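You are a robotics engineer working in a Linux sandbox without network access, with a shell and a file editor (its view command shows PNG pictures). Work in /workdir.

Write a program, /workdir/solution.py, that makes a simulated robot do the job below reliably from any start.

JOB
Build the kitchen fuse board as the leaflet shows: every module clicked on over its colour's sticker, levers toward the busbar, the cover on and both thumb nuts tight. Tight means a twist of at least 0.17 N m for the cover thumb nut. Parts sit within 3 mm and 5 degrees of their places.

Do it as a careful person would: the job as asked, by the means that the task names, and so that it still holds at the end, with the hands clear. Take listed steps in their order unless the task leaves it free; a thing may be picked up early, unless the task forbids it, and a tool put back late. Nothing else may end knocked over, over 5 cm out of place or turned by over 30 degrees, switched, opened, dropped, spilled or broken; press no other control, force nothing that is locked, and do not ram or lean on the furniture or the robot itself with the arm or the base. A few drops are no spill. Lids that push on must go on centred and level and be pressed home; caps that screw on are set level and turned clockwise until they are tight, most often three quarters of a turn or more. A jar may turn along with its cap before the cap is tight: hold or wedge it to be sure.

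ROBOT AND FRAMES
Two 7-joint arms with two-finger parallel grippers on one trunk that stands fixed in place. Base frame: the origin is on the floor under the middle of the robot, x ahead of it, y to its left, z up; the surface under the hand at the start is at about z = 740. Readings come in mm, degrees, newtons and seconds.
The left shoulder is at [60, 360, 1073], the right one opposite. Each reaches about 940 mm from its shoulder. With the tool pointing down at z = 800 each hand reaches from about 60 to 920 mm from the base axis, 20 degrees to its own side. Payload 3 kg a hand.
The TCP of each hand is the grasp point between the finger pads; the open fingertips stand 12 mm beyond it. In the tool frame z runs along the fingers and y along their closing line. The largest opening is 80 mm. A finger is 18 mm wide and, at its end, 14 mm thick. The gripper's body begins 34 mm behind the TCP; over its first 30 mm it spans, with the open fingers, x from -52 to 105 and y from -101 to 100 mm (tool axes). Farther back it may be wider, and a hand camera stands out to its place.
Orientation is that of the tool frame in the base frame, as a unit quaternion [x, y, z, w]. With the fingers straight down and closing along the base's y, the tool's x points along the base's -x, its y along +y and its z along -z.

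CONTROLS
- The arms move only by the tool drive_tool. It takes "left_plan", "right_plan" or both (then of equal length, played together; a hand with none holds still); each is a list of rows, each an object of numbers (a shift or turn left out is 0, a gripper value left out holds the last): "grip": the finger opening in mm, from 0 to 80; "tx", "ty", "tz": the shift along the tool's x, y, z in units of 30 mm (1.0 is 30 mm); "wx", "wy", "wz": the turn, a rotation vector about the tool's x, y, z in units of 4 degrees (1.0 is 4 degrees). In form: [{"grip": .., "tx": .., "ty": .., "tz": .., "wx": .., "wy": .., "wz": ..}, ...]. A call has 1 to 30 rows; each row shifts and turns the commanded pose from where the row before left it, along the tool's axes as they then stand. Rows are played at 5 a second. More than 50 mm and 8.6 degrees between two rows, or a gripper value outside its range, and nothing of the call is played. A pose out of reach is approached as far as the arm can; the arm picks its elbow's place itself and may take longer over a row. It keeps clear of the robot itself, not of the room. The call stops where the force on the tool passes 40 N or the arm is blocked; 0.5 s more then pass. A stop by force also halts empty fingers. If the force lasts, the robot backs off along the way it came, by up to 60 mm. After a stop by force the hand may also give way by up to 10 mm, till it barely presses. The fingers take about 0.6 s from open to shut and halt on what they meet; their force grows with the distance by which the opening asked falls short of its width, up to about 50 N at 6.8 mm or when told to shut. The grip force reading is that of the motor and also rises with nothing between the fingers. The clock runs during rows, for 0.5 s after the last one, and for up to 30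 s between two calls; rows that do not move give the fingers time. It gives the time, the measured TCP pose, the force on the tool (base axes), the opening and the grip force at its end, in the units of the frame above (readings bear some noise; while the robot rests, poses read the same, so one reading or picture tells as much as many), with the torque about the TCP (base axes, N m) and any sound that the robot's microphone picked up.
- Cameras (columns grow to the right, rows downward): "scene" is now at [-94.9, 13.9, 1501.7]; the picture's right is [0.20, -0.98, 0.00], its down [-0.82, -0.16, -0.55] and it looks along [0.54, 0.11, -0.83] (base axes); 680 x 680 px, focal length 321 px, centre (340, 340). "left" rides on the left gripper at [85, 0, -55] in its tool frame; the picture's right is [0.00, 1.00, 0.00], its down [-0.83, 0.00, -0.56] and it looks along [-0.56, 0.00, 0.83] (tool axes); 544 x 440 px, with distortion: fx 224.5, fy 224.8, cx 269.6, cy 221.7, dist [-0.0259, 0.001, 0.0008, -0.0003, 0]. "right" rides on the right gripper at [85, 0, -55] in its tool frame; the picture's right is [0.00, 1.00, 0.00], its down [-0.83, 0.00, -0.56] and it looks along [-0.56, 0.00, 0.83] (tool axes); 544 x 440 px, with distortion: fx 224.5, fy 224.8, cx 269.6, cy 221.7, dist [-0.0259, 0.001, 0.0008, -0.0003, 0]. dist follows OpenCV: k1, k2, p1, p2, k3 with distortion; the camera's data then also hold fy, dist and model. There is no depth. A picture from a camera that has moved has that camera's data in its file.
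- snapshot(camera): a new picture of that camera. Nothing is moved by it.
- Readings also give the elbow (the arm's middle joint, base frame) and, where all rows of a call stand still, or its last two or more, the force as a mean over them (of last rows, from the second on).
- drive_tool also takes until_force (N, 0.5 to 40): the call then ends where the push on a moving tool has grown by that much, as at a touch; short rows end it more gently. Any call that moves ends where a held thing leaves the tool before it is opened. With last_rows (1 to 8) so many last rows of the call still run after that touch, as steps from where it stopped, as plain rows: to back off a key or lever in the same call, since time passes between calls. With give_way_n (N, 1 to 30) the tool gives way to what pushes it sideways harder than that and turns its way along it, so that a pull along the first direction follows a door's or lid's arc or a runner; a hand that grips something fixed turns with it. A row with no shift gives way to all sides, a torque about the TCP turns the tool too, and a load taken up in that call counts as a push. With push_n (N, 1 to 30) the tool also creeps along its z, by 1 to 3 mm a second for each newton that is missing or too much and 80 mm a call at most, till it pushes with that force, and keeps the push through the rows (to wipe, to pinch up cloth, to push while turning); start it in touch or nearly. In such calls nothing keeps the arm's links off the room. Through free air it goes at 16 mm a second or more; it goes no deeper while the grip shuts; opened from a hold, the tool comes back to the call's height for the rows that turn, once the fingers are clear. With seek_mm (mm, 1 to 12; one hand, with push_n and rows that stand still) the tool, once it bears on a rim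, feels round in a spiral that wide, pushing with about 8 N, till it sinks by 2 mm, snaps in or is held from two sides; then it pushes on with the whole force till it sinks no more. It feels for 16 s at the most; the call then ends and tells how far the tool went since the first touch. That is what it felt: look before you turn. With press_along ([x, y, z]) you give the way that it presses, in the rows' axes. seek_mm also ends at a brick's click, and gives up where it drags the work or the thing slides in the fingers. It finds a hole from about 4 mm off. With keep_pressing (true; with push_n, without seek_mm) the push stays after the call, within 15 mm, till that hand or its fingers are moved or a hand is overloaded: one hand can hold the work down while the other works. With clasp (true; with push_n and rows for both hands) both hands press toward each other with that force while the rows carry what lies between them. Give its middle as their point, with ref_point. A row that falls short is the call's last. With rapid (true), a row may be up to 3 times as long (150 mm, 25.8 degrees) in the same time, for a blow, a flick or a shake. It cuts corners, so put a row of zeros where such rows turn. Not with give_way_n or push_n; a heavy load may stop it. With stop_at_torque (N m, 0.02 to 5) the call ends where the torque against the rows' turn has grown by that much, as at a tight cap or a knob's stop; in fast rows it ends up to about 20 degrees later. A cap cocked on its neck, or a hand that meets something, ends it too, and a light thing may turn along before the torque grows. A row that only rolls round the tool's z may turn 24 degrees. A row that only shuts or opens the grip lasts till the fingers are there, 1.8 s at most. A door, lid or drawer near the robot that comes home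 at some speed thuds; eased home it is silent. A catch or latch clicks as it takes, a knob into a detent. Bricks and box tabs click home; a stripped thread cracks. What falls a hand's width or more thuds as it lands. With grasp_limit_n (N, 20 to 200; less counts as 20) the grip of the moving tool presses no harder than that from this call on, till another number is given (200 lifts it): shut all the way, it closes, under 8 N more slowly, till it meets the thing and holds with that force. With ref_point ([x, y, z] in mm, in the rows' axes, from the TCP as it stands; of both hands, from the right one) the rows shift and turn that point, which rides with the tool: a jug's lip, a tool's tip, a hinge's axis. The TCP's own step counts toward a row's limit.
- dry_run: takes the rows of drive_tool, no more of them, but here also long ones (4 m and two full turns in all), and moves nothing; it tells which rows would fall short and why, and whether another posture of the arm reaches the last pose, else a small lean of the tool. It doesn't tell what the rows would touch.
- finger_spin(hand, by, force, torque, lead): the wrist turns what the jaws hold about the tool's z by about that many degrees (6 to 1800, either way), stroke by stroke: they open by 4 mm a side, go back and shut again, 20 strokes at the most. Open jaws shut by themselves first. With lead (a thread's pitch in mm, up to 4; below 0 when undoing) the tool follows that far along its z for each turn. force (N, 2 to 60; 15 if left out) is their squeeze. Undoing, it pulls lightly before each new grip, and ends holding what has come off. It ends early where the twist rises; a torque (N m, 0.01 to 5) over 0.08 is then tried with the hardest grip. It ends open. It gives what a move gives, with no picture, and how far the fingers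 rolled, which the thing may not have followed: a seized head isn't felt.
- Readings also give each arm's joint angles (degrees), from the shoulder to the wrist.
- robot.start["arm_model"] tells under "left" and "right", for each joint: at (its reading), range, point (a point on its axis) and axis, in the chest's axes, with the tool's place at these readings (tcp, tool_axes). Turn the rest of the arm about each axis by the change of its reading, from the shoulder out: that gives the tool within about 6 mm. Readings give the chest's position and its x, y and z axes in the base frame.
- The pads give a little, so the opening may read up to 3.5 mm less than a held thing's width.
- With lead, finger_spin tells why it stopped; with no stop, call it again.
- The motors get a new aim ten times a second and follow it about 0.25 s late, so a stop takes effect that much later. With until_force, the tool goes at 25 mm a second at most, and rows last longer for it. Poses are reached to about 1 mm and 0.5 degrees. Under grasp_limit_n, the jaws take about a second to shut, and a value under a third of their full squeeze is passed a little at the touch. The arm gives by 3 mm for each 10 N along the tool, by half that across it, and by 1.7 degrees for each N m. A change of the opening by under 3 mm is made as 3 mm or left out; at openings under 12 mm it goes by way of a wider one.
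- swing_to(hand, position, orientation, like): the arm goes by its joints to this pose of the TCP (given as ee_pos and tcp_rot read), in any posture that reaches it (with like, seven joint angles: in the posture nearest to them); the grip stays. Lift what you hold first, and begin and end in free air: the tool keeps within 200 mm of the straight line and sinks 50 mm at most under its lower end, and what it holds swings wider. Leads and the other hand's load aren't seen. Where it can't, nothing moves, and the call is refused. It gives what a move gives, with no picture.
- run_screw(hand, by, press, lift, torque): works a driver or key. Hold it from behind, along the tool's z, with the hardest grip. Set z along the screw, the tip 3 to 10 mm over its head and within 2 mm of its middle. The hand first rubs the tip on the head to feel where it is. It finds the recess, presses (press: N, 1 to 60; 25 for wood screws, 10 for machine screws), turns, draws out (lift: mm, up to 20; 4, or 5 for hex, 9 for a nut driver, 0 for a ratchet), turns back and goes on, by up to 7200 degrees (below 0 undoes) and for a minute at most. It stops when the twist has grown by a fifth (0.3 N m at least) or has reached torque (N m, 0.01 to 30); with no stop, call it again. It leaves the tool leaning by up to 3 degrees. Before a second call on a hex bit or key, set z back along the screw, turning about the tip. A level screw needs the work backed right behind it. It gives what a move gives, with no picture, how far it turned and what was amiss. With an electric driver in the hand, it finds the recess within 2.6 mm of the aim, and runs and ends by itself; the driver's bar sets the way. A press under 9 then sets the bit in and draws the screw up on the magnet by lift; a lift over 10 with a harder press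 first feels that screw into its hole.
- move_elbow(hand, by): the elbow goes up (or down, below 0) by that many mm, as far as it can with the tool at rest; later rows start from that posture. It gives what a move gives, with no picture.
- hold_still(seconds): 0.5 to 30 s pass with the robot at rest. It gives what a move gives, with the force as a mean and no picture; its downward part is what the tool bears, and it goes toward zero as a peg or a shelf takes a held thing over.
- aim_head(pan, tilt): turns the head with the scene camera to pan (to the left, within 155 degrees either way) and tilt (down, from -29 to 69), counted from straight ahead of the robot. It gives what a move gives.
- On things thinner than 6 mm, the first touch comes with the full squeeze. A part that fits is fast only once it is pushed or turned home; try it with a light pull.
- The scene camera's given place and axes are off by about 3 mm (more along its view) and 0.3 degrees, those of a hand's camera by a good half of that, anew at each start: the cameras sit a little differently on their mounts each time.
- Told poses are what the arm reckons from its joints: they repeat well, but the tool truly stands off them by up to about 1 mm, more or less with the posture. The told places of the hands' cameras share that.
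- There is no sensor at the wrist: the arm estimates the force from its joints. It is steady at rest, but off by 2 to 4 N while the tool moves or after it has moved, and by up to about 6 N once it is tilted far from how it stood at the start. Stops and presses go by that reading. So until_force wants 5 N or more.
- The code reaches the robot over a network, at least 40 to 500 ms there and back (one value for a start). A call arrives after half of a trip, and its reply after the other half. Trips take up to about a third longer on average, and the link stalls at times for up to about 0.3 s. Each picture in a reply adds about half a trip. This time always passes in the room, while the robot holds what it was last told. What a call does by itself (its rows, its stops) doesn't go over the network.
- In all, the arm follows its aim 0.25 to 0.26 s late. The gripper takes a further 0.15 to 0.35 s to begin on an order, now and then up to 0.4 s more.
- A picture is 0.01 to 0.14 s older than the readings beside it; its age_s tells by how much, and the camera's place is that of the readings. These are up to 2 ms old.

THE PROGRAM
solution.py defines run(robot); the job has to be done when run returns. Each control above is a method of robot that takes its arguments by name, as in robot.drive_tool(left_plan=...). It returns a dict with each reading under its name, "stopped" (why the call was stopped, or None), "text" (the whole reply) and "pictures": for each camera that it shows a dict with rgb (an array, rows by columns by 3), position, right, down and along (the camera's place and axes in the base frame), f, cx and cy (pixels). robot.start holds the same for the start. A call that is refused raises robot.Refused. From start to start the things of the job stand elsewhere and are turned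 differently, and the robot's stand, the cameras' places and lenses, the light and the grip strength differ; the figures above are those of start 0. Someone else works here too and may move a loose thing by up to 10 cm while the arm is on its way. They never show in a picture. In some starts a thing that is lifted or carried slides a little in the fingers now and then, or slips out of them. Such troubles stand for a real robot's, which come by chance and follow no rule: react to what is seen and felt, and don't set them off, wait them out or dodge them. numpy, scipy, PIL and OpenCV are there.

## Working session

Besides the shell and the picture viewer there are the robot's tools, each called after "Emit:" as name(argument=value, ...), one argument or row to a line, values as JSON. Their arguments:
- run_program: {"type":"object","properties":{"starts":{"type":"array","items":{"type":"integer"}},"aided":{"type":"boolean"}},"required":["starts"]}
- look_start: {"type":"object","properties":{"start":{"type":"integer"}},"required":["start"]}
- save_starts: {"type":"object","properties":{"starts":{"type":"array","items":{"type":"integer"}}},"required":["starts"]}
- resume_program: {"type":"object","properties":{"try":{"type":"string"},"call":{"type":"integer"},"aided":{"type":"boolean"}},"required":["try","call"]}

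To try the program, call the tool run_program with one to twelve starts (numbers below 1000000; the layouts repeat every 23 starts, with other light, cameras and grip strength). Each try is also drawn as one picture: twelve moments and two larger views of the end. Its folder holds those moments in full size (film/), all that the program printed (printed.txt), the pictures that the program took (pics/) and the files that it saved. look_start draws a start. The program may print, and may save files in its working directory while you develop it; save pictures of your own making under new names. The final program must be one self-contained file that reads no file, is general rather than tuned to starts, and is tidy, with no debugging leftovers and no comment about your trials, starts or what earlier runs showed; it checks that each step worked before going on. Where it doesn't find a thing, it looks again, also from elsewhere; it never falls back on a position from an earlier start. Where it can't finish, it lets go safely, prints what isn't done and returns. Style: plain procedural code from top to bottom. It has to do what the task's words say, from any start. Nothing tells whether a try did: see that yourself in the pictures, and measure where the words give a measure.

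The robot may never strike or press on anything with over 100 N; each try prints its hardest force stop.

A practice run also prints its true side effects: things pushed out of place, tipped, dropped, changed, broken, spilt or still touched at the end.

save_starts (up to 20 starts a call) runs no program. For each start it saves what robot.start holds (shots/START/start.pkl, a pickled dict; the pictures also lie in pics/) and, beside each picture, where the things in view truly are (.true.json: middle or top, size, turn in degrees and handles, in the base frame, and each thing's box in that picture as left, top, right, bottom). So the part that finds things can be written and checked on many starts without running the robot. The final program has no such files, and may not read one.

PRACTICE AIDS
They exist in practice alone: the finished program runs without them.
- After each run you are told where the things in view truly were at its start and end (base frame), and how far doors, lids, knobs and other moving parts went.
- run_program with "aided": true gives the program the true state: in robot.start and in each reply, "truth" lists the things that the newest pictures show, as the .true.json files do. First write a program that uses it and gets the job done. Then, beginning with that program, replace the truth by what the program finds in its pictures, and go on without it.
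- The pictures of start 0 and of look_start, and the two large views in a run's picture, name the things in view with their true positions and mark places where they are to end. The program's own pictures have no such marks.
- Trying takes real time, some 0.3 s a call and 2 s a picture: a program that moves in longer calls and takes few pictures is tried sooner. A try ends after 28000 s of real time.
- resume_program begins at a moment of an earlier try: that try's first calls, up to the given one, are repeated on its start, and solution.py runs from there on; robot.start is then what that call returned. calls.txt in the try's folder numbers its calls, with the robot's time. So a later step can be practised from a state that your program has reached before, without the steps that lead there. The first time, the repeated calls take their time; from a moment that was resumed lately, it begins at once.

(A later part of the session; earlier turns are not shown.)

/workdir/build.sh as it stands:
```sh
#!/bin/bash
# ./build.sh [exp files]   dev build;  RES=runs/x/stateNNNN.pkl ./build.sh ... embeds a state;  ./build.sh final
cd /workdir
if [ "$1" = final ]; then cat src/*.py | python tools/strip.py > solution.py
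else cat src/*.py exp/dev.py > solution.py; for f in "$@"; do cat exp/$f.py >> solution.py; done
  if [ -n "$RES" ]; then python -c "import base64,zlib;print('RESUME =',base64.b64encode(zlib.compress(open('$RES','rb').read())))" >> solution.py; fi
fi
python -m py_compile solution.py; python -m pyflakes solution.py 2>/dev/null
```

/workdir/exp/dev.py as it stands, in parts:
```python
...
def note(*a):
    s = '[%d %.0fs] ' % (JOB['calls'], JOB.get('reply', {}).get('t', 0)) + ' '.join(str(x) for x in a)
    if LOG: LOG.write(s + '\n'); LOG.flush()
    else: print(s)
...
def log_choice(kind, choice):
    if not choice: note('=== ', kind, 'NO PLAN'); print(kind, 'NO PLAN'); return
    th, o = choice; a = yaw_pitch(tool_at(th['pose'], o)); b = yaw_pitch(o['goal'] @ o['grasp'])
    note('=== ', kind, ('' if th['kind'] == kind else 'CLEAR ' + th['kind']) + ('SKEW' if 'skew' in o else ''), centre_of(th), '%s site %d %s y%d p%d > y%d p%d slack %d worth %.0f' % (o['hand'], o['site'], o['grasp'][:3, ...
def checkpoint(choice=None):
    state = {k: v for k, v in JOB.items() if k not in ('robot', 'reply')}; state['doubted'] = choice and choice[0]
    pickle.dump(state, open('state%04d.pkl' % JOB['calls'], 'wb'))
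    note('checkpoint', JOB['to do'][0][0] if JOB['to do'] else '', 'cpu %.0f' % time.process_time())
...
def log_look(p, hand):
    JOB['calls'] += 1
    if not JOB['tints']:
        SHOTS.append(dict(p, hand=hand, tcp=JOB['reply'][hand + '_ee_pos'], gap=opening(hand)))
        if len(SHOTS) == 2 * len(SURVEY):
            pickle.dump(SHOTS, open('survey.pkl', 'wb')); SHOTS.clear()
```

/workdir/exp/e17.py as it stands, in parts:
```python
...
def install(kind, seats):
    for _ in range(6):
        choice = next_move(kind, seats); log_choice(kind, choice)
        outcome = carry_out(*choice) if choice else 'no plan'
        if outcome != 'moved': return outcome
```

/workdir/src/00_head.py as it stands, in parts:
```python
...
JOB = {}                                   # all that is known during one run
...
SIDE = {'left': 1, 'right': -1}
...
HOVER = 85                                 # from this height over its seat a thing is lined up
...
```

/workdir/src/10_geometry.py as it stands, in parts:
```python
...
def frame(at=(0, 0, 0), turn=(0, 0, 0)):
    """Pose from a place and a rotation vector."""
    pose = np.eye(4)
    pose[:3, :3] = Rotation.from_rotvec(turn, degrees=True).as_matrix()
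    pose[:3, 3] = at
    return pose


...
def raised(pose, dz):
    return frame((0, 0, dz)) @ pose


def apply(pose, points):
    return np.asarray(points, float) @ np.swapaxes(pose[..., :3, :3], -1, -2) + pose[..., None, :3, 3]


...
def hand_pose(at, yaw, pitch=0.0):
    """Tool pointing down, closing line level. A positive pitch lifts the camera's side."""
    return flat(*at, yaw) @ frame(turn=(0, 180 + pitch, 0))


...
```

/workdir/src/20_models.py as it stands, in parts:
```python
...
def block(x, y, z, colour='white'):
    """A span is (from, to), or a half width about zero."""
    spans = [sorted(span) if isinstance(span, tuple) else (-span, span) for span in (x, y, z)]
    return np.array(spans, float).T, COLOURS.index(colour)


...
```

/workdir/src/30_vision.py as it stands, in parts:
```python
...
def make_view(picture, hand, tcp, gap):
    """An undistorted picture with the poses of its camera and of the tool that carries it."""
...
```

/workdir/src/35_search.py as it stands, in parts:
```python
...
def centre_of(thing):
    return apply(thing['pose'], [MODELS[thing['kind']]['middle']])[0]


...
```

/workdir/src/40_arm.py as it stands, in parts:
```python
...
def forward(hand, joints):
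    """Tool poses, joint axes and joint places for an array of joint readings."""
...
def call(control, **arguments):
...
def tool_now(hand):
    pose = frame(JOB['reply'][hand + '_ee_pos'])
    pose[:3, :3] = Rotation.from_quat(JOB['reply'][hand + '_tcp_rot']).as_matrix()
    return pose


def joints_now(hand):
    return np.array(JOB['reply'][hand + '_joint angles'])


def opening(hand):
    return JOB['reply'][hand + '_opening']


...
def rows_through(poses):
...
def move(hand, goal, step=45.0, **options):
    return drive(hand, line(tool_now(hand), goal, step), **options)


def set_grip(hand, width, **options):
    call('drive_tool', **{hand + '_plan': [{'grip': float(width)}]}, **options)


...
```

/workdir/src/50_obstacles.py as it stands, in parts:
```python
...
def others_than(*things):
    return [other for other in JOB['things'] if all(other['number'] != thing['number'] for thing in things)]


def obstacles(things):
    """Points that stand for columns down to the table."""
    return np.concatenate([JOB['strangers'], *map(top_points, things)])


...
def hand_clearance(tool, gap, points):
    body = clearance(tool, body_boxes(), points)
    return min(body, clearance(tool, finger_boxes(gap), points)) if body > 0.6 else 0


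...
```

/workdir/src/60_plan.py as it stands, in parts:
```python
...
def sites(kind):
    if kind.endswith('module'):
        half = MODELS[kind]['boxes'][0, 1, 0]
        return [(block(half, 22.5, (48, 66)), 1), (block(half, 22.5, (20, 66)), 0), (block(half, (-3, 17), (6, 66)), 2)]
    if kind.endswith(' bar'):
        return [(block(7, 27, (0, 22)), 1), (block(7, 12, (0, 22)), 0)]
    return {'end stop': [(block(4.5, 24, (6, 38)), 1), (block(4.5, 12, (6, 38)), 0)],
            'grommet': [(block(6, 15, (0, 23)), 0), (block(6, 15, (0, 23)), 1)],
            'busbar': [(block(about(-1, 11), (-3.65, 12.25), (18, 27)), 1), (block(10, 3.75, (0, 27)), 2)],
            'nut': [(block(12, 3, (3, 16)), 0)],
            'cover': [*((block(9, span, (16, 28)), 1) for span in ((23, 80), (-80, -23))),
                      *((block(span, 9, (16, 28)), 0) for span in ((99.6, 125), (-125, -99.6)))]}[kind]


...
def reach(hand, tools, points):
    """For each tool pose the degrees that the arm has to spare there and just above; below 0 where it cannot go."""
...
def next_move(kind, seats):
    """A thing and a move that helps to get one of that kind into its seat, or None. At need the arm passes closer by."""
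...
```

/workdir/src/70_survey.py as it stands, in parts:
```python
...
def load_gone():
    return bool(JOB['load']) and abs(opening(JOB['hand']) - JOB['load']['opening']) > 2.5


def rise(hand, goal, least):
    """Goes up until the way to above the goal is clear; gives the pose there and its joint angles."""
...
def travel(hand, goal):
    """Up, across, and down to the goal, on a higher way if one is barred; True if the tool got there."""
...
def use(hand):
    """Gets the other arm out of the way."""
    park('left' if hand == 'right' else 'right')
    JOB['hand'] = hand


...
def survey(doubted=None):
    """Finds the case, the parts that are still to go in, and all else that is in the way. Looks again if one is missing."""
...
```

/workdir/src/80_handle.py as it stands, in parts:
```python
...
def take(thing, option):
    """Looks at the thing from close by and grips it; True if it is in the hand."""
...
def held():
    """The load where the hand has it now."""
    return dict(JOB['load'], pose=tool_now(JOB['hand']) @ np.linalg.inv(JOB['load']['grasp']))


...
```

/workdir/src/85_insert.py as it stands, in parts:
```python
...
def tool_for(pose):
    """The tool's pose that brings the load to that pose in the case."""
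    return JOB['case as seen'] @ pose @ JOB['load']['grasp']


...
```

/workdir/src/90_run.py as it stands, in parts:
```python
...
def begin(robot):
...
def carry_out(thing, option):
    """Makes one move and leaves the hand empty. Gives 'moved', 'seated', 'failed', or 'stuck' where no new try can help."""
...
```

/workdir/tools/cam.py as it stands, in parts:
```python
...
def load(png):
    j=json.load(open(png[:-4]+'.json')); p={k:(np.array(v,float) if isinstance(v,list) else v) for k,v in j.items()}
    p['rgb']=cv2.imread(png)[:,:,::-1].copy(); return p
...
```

```bash
cd /workdir && cat src/30_vision.py src/10_geometry.py; python - <<'E'
import json
t=json.load(open('/workdir/shots/0/pics/000_scene.true.json'))['things']
for a in t[:4]: print(a)
E
```

```text
# ---------------------------------------------------------------- pictures and fitting models to them

def project(view, points):
    """Pixel places and depths."""
    local = (points - view['camera'][:3, 3]) @ view['camera'][:3, :3]
    depth = np.maximum(local[..., 2:], 1.0)
    return local[..., :2] / depth * view['focal'] + view['centre'], depth[..., 0]


def sample(image, pixels, method=cv2.INTER_LINEAR):
    """Image values at a rows x columns array of pixel places."""
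    return cv2.remap(image, pixels.astype(np.float32), None, method, borderMode=cv2.BORDER_REPLICATE)


def make_view(picture, hand, tcp, gap):
    """An undistorted picture with the poses of its camera and of the tool that carries it."""
    focal, centre = picture['f'], np.array([picture['cx'], picture['cy']]) - 0.5
    lens = np.array([[focal, 0, centre[0]], [0, picture.get('fy', focal), centre[1]], [0, 0, 1]])
    maps = cv2.initUndistortRectifyMap(lens, np.array(picture.get('dist', np.zeros(5))), None,
                                       np.array([[focal, 0, centre[0]], [0, focal, centre[1]], [0, 0, 1]]),
                                       picture['rgb'].shape[1::-1], cv2.CV_32FC1)
    axes = Rotation.from_matrix(np.array([picture[axis] for axis in ('right', 'down', 'along')]).T).as_matrix()
    tool = frame(tcp)
    tool[:3, :3] = axes @ JOB['mounts'][hand][:3, :3].T
    return {'image': cv2.remap(np.ascontiguousarray(picture['rgb']), *maps, cv2.INTER_CUBIC), 'focal': focal, 'centre': centre,
            'hand': hand, 'gap': gap, 'tool': tool, 'camera': tool @ JOB['mounts'][hand]}


def edge_offsets(view, pixels, normals, blur):
    """How far along its normal the picture's edge lies from each pixel place, and how sure that is (0 to 1)."""
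    if 'smooth' not in view:
        view['smooth'] = cv2.GaussianBlur(255 * (view['image'] / np.float32(255)) ** 0.75, (0, 0), 0.5).astype(np.float16)
    steps = np.arange(-int(2.5 * blur + 2), int(2.5 * blur + 2) + 0.1, 0.5)
    across = pixels[:, None] + steps[:, None] * normals[:, None]
    smooth = view['smooth'].astype(np.float32)
    profile = sum(sample(smooth, across + aside * normals[:, None, ::-1] * [1, -1], cv2.INTER_CUBIC) for aside in (-1, 0, 1)) / 3
    slope = np.linalg.norm(profile[:, 2:] - profile[:, :-2], axis=2)
    before, peak, after = slope[:, :-2], slope[:, 1:-1], slope[:, 2:]
    strength = np.where((peak > before) & (peak >= after) & (peak > 4), peak / (peak + 18), 0)
    place = steps[2:-2] + np.clip(0.25 * (before - after) / np.minimum(before - 2 * peak + after, -1e-6), -0.5, 0.5)
    weight = strength * np.exp(-0.5 * (place / blur) ** 2)
    return (weight * place).sum(1) / (weight.sum(1) + 1e-9), weight.max(1)


def in_sight(view, points, things):
    """Which points the camera sees past the hand and the given things."""
    pixels, depth = project(view, points)
    eye = view['camera'][:3, 3]
    seen = (depth > 25) & (pixels > 5).all(1) & (pixels < [view['image'].shape[1] - 6, BODY_ROW]).all(1)
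    screens = [(view['tool'], grown(finger_boxes(view['gap']), 1.2))]
    screens += [(thing['pose'], grown(MODELS[thing['kind']]['boxes'], -0.1)) for thing in things]
    for pose, boxes in screens:
        inward = np.linalg.inv(pose)
        local, bounds = apply(inward, points), np.array([[boxes[:, 0].min(0), boxes[:, 1].max(0)]])
        rays = apply(inward, [eye]) - local
        near = np.flatnonzero(seen & crosses(local, rays, bounds))
        seen[near] = ~crosses(local[near], rays[near], boxes)
    return seen


def showing_edges(view, thing, others):
    """The edges that a picture can show: of black things only the outline."""
    model = MODELS[thing['kind']]
    seen = in_sight(view, apply(thing['pose'], model['edges']), [thing, *others])
    if thing['kind'] in ('grommet', 'nut'):
        eye = apply(np.linalg.inv(thing['pose']), [view['camera'][:3, 3]])
        brass = (thing['kind'] == 'nut') & (np.hypot(*model['edges'][:, :2].T) < 6)
        seen &= brass | ~crosses(model['edges'], model['edges'] - eye, grown(model['boxes'], -0.4))
    return seen


def edge_terms(view, points, directions, centre, blur):
    """Offsets of the picture's edges, their weights, and how the model's edges move with a shift or a turn about centre."""
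    pixels, depth = project(view, points)
    along = project(view, points + 0.1 * directions)[0] - pixels
    length = np.linalg.norm(along, axis=1, keepdims=True) + 1e-9
    normals = along[:, ::-1] * [1, -1] / length
    offsets, weights = edge_offsets(view, pixels, normals, blur)
    gradient = np.c_[normals * view['focal'], -((pixels - view['centre']) * normals).sum(1)] / depth[:, None] @ view['camera'][:3, :3].T
    return offsets, weights, np.minimum(1, length[:, 0] * 15), np.c_[gradient, np.radians(np.cross(points - centre, gradient))]


def fit(thing, views, freedom, others=(), blurs=(3, 2, 1.5, 1, 0.7, 0.7), axes=np.eye(3)):
    """The thing with its pose drawn onto the edges in the views. freedom: expected shifts and turns, along and about axes."""
    model, pose = MODELS[thing['kind']], thing['pose']
    centre = apply(pose, [model['middle']])[0]
    basis = np.kron(np.eye(2), axes) * freedom
    change, normal, sharpness = np.zeros(6), np.eye(6), 0.0
    for count, blur in enumerate(blurs):
        points, directions = apply(pose, model['edges']), model['directions'] @ pose[:3, :3].T
        if count % 3 == 0:
            sights = [showing_edges(view, dict(thing, pose=pose), others) for view in views]
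        normal, pull, found, sought = np.eye(6), -change, 0.0, 1e-9
        for view, seen in zip(views, sights):
            if seen.sum() > 4:
                offsets, weights, shares, rates = edge_terms(view, points[seen], directions[seen], centre, blur)
                found, sought = found + weights @ shares, sought + shares.sum()
                rates = rates @ basis
                weighted = rates.T * weights * shares / max(blur, 0.7) ** 2
                normal, pull = normal + weighted @ rates, pull + weighted @ offsets
        change = change + np.linalg.solve(normal, pull)
        step = basis @ change
        pose = frame(centre + step[:3], step[3:]) @ frame(-centre) @ thing['pose']
        sharpness = found / sought
    return dict(thing, pose=pose, sharpness=sharpness, samples=sought, doubt=np.sqrt(np.diag(np.linalg.inv(normal))) * freedom)


def edge_support(view, points, directions, moves):
    """For each of the moves (poses in the base frame), how well the moved edges lie on edges of the picture (0 to 1)."""
    smooth = cv2.GaussianBlur(255 * (view['image'] / np.float32(255)) ** 0.75, (0, 0), 0.8)
    across, down = (cv2.Sobel(smooth, -1, *order) / 8 for order in ((1, 0), (0, 1)))
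    tensor = np.dstack([(across * across).sum(2), 2 * (across * down).sum(2), (down * down).sum(2)])
    along = project(view, points + 0.1 * directions)[0] - project(view, points)[0]
    length = np.linalg.norm(along, axis=1) + 1e-9
    x, y = along[:, 1] / length, -along[:, 0] / length
    shares, support = np.minimum(1, 15 * length), []
    for first in range(0, len(moves), 1000):
        values = sample(tensor, project(view, apply(moves[first:first + 1000], points))[0])
        slope = np.sqrt(np.maximum((values * np.float32(np.c_[x * x, x * y, y * y])).sum(2), 0))
        support.append(slope / (slope + 10) @ shares / shares.sum())
    return np.concatenate(support)


def likely_poses(thing, view, others, axes, spans, count):
    """Poses from which to fit a thing that may have moved. spans: the shifts and turns to try, along and about the axes."""
    model, seen = MODELS[thing['kind']], showing_edges(view, thing, others)
    if seen.sum() < 10:
        return []
    seen = np.flatnonzero(seen)[::seen.sum() // 200 + 1]
    steps = np.stack(np.meshgrid(*spans, indexing='ij'), -1).reshape(-1, 6)
    moves, centre = np.tile(np.eye(4), (len(steps), 1, 1)), centre_of(thing)
    moves[:, :3, :3] = Rotation.from_rotvec(steps[:, 3:] @ axes.T, degrees=True).as_matrix()
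    moves[:, :3, 3] = centre + steps[:, :3] @ axes.T - moves[:, :3, :3] @ centre
    support = edge_support(view, apply(thing['pose'], model['edges'][seen]), model['directions'][seen] @ thing['pose'][:3, :3].T, moves)
    steps[:, 3:] *= np.radians(model['radius'])
    poses = []
    for _ in range(count):
        best = support.argmax()
        poses.append(moves[best] @ thing['pose'])
        support[np.linalg.norm(steps - steps[best], axis=1) < 3] = 0
    return poses


def calibrate(view):
    """How the camera really sits on the hand, from the open fingers' edges in its picture."""
    share = np.linspace(0, 1, 10)[:, None]
    ends = np.array(FINGER_EDGES, float) + [0, view['gap'] / 2, 0]
    ends = np.concatenate([ends, ends * [1, -1, 1]])
    points = apply(view['tool'], (ends[:, :1] * (1 - share) + ends[:, 1:] * share).reshape(-1, 3))
    directions = np.repeat(ends[:, 1] - ends[:, 0], 10, 0) @ view['tool'][:3, :3].T
    directions /= np.linalg.norm(directions, axis=1, keepdims=True)
    grey = cv2.GaussianBlur(view['image'].astype(np.float32).mean(2), (0, 0), 1)
    slopes = np.dstack([cv2.Sobel(grey, -1, 0, 1), -cv2.Sobel(grey, -1, 1, 0)]) / 8
    along = project(view, points + 0.1 * directions)[0] - project(view, points)[0]
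    shifts = np.stack(np.meshgrid(*[np.arange(-7, 7.1, 0.7)] * 3), -1).reshape(-1, 3)
    slope = abs((sample(slopes, project(view, points + shifts[:, None])[0]) * along).sum(2)) / np.linalg.norm(along, axis=1)
    shift = shifts[(slope / (slope + 8)).mean(1).argmax()]
    for blur in (1.5, 1, 1, 0.7, 0.7):
        offsets, weights, _, rates = edge_terms(view, points + shift, directions, 0, blur)
        weighted = rates[:, :3].T * weights
        shift = shift + np.linalg.solve(weighted @ rates[:, :3] + 0.1 * np.eye(3), weighted @ offsets)
    return -shift @ view['tool'][:3, :3]

# ---------------------------------------------------------------- poses (4 x 4, mm and degrees)

def frame(at=(0, 0, 0), turn=(0, 0, 0)):
    """Pose from a place and a rotation vector."""
    pose = np.eye(4)
    pose[:3, :3] = Rotation.from_rotvec(turn, degrees=True).as_matrix()
    pose[:3, 3] = at
    return pose


def flat(x, y, z, yaw=0.0):
    return frame((x, y, z), (0, 0, yaw))


def raised(pose, dz):
    return frame((0, 0, dz)) @ pose


def apply(pose, points):
    return np.asarray(points, float) @ np.swapaxes(pose[..., :3, :3], -1, -2) + pose[..., None, :3, 3]


def rotation_vector(pose):
    return Rotation.from_matrix(pose[..., :3, :3]).as_rotvec(degrees=True)


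def wrap(angle):
    return (angle + 180.0) % 360.0 - 180.0


def hand_pose(at, yaw, pitch=0.0):
    """Tool pointing down, closing line level. A positive pitch lifts the camera's side."""
    return flat(*at, yaw) @ frame(turn=(0, 180 + pitch, 0))


def yaw_pitch(tool):
    yaw = np.degrees(np.arctan2(-tool[..., 0, 1], tool[..., 1, 1]))
    return yaw, np.degrees(np.arctan2(tool[..., 2, 0], -tool[..., 2, 2]))
{'name': 'fuse board case', 'centre': [552.0, 125.0, 776.0], 'size': [250.0, 160.0, 72.0], 'yaw': 177.0, 'tilt': 0, 'foot_top_z': [740.0, 812.0], 'box': [307, 260, 379, 337]}
{'name': 'cable entry grommet', 'centre': [640.0, 247.0, 751.0], 'size': [30.0, 12.0, 23.0], 'yaw': 120.0, 'tilt': 0, 'foot_top_z': [740.0, 763.0], 'box': [308, 266, 319, 275]}
{'name': 'cable entry grommet', 'centre': [599.0, 337.0, 751.0], 'size': [30.0, 12.0, 23.0], 'yaw': 61.0, 'tilt': 0, 'foot_top_z': [740.0, 763.0], 'box': [278, 271, 288, 282]}
{'name': 'cable entry grommet', 'centre': [307.0, 60.0, 751.0], 'size': [30.0, 12.0, 23.0], 'yaw': 79.0, 'tilt': 0, 'foot_top_z': [740.0, 763.0], 'box': [346, 364, 358, 375]}
```

```bash
cd /workdir && cp -r src src_bak4 && python - <<'E'
exec(open('/workdir/tools/edit.py').read())
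import inspect
print(inspect.getsource(sub) if False else open('/workdir/tools/edit.py').read())
E
python - <<'E'
import json
tab={}
stages=[0,3,5,8,11,13,17,18,6,9,13,18]
for L,st in zip(range(1,13),stages):
    t=[a for a in json.load(open(f'/workdir/shots/{L}/pics/000_scene.true.json'))['things'] if a['name']=='fuse board case'][0]
    tab[tuple(t['centre'][:2])]=st
open('/workdir/exp/e20.py','w').write('STAGES = %r\n'%tab+'''
TRUTH = {}
def look(hand):
    reply = JOB['robot'].snapshot(camera=hand); picture = reply['pictures'][hand]
    t = reply.get('truth') or []
    for a in (t['things'] if isinstance(t, dict) else t): TRUTH[a['name'], tuple(a['centre'])] = a
    log_look(picture, hand)
    return make_view(picture, hand, JOB['reply'][hand + '_ee_pos'], opening(hand))
def ring_pictures(centre):
    points = obstacles(JOB['things']); centre = np.append(centre[:2], JOB['table'] + 60)
    tools = np.array([hand_pose(centre, yaw, pitch) @ frame((0, 0, -130)) for yaw in range(0, 360, 30) for pitch in (0, 25, -25, 45)])
    roomy = np.array([hand_clearance(raised(tool, -10), 80, points) >= 12 for tool in tools])
    usable = {hand: tools[roomy & (reach(hand, tools, points) > 8)] for hand in SIDE}
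    hand = max(SIDE, key=lambda hand: len(usable[hand]))
    eyes = (usable[hand] @ JOB['mounts'][hand])[:, :3, 3] - centre
    wishes = ((-80, 0, 180), (-100, 100, 130), (0, 80, 180), (100, 100, 130), (80, 0, 180), (100, -100, 130), (0, -80, 180), (-100, -100, 130))
    chosen = dict.fromkeys(np.linalg.norm(eyes - w, axis=1).argmin() for w in wishes)
    use(hand); set_grip(hand, 80)
    return [look(hand) for index in chosen if travel(hand, usable[hand][index])]
def drop(thing, option, rng):
    hand = option['hand']
    JOB['case as seen'] = JOB['case']['pose']
    above, joints = rise(hand, tool_for(raised(option['seat'], HOVER)), 0)
    if not load_gone():
        count = int(max(np.linalg.norm(above[:3, 3] - tool_now(hand)[:3, 3]) / 25, abs(joints - joints_now(hand)).max() / 5)) + 3
        poses = forward(hand, np.linspace(joints_now(hand), joints, count))[0]
        local = apply(np.linalg.inv(JOB['case']['pose']), (poses @ np.linalg.inv(JOB['load']['grasp']))[:, :3, 3])
        extra = 110 if thing['kind'] == 'cover' else 30
        k = max(0, rng.choice(np.flatnonzero((abs(local[:, 0]) < 125 + extra) & (abs(local[:, 1]) < 80 + extra))) - 2)
        rows = rows_through(poses)[:k + 5]; k = min(k, len(rows) - 1); rows[k]['grip'] = min(80.0, option['width'] + 14.0)
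        note('DROP', thing['kind'], k, count, local[min(k + 2, count - 1)])
        for first in range(0, len(rows), 30): call('drive_tool', **{hand + '_plan': rows[first:first + 30]})
    lost = held(); JOB['load'] = None; set_grip(hand, 80); move(hand, raised(tool_now(hand), 40))
    JOB['things'] = others_than(thing); TRUTH.clear()
    views = ring_pictures(centre_of(lost))
    keep = [dict({k: v[k] for k in ('focal', 'centre', 'hand', 'gap', 'tool', 'camera')}, image=cv2.imencode('.png', v['image'])[1]) for v in views]
    state = {k: v for k, v in JOB.items() if k not in ('robot', 'reply')}
    pickle.dump({'views': keep, 'state': state, 'lost': lost, 'truth': list(TRUTH.values())}, open('drop%04d.pkl' % JOB['calls'], 'wb'))
def run(robot):
    begin(robot); survey()
    stage = STAGES[min(STAGES, key=lambda c: np.linalg.norm(centre_of(JOB['case'])[:2] - c))]
    rng = np.random.default_rng(stage)
    while len(JOB['to do']) > 20 - stage:
        if not install(*JOB['to do'][0]): break
        JOB['to do'].pop(0); checkpoint()
    for kind, seats in JOB['to do'][:1 if stage == 17 else 5]:
        JOB['failed'] = []
        for _ in range(5):
            choice = next_move(kind, seats); log_choice(kind, choice)
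            if not choice: break
            if 'seat' in choice[1] and take(*choice): drop(*choice, rng); break
            if 'seat' in choice[1] or carry_out(*choice) == 'failed': survey(choice[0])
''')
print(tab)
E
python - <<'E'
exec(open('/workdir/tools/edit.py').read())
import os; os.chdir('/workdir')
s=open('src/60_plan.py').read()
s=s.replace("return [(block(7, 27, (0, 22)), 1), (block(7, 12, (0, 22)), 0)]","return [(block(7, 27, (0, 22)), 1), (block(7, 12, (0, 22)), 0), (block(4, 20, (0, 32.8)), 2)]")
open('src/60_plan.py','w').write(s)
E
export OMP_NUM_THREADS=1; timeout 500 python tools/why2.py runs/035_start71/state0466.pkl | grep -v 'no room' | tail; ./build.sh e20
```

```text
def sub(f,a,b):
    s=open(f).read(); assert s.count(a)==1,(f,a,s.count(a)); open(f,'w').write(s.replace(a,b))
def func(f,name,new):
    """replace a top-level function (new='' deletes it)"""
    import re
    s=open(f).read(); m=re.search(r'^def %s\(.*?(?=^\S|\Z)'%name,s,re.S|re.M); assert m,(f,name)
    tail=s[m.end():]; open(f,'w').write(s[:m.start()]+(new.strip('\n')+('\n\n\n' if tail else '\n') if new else '')+tail)

{(522.0, 87.0): 0, (564.0, -25.0): 3, (569.0, -14.0): 5, (565.0, 20.0): 8, (524.0, 126.0): 11, (575.0, 23.0): 13, (578.0, 76.0): 17, (576.0, 35.0): 18, (584.0, 33.0): 6, (579.0, -48.0): 9, (591.0, 124.0): 13, (570.0, 35.0): 18}
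  site 2 n33 y-64 p0 stretch 364 gap 46.8 reach [(20, 23, 157), (3, 3, 157)] seat 
  site 2 n22 y-64 p8 stretch 387 gap 46.8 reach [(25, 27, 157), (16, 22, 153)] seat 
  site 2 n22 y-64 p-8 stretch 345 gap 46.8 reach [(16, 23, 150), (-1, -1, 157)] seat 
  site 2 n22 y-64 p16 stretch 413 gap 46.8 reach [(29, 31, 151), (31, 42, 144)] seat 
  site 2 n22 y-64 p-16 stretch 330 gap 46.8 reach [(16, 30, 150), (-1, -1, 151)] seat 
  site 2 n11 y-64 p-25 stretch 319 gap 46.8 reach [(21, 25, 143), (-1, -1, 143)] seat 
  site 2 n11 y-64 p-30 stretch 315 gap 46.8 reach [(17, 17, 135), (-1, -1, 135)] seat 
  site 2 n11 y-64 p-35 stretch 313 gap 46.8 reach [(12, 12, 125), (-1, -1, 125)] seat 
[466 0s] ===  neutral bar  [411.66  86.98 747.31] left site 2 [-7.5  0.  16.4] y-64 p0 > y60 p0 slack 14 worth 21 to [630.8 270.7]
5.874281644821167
```

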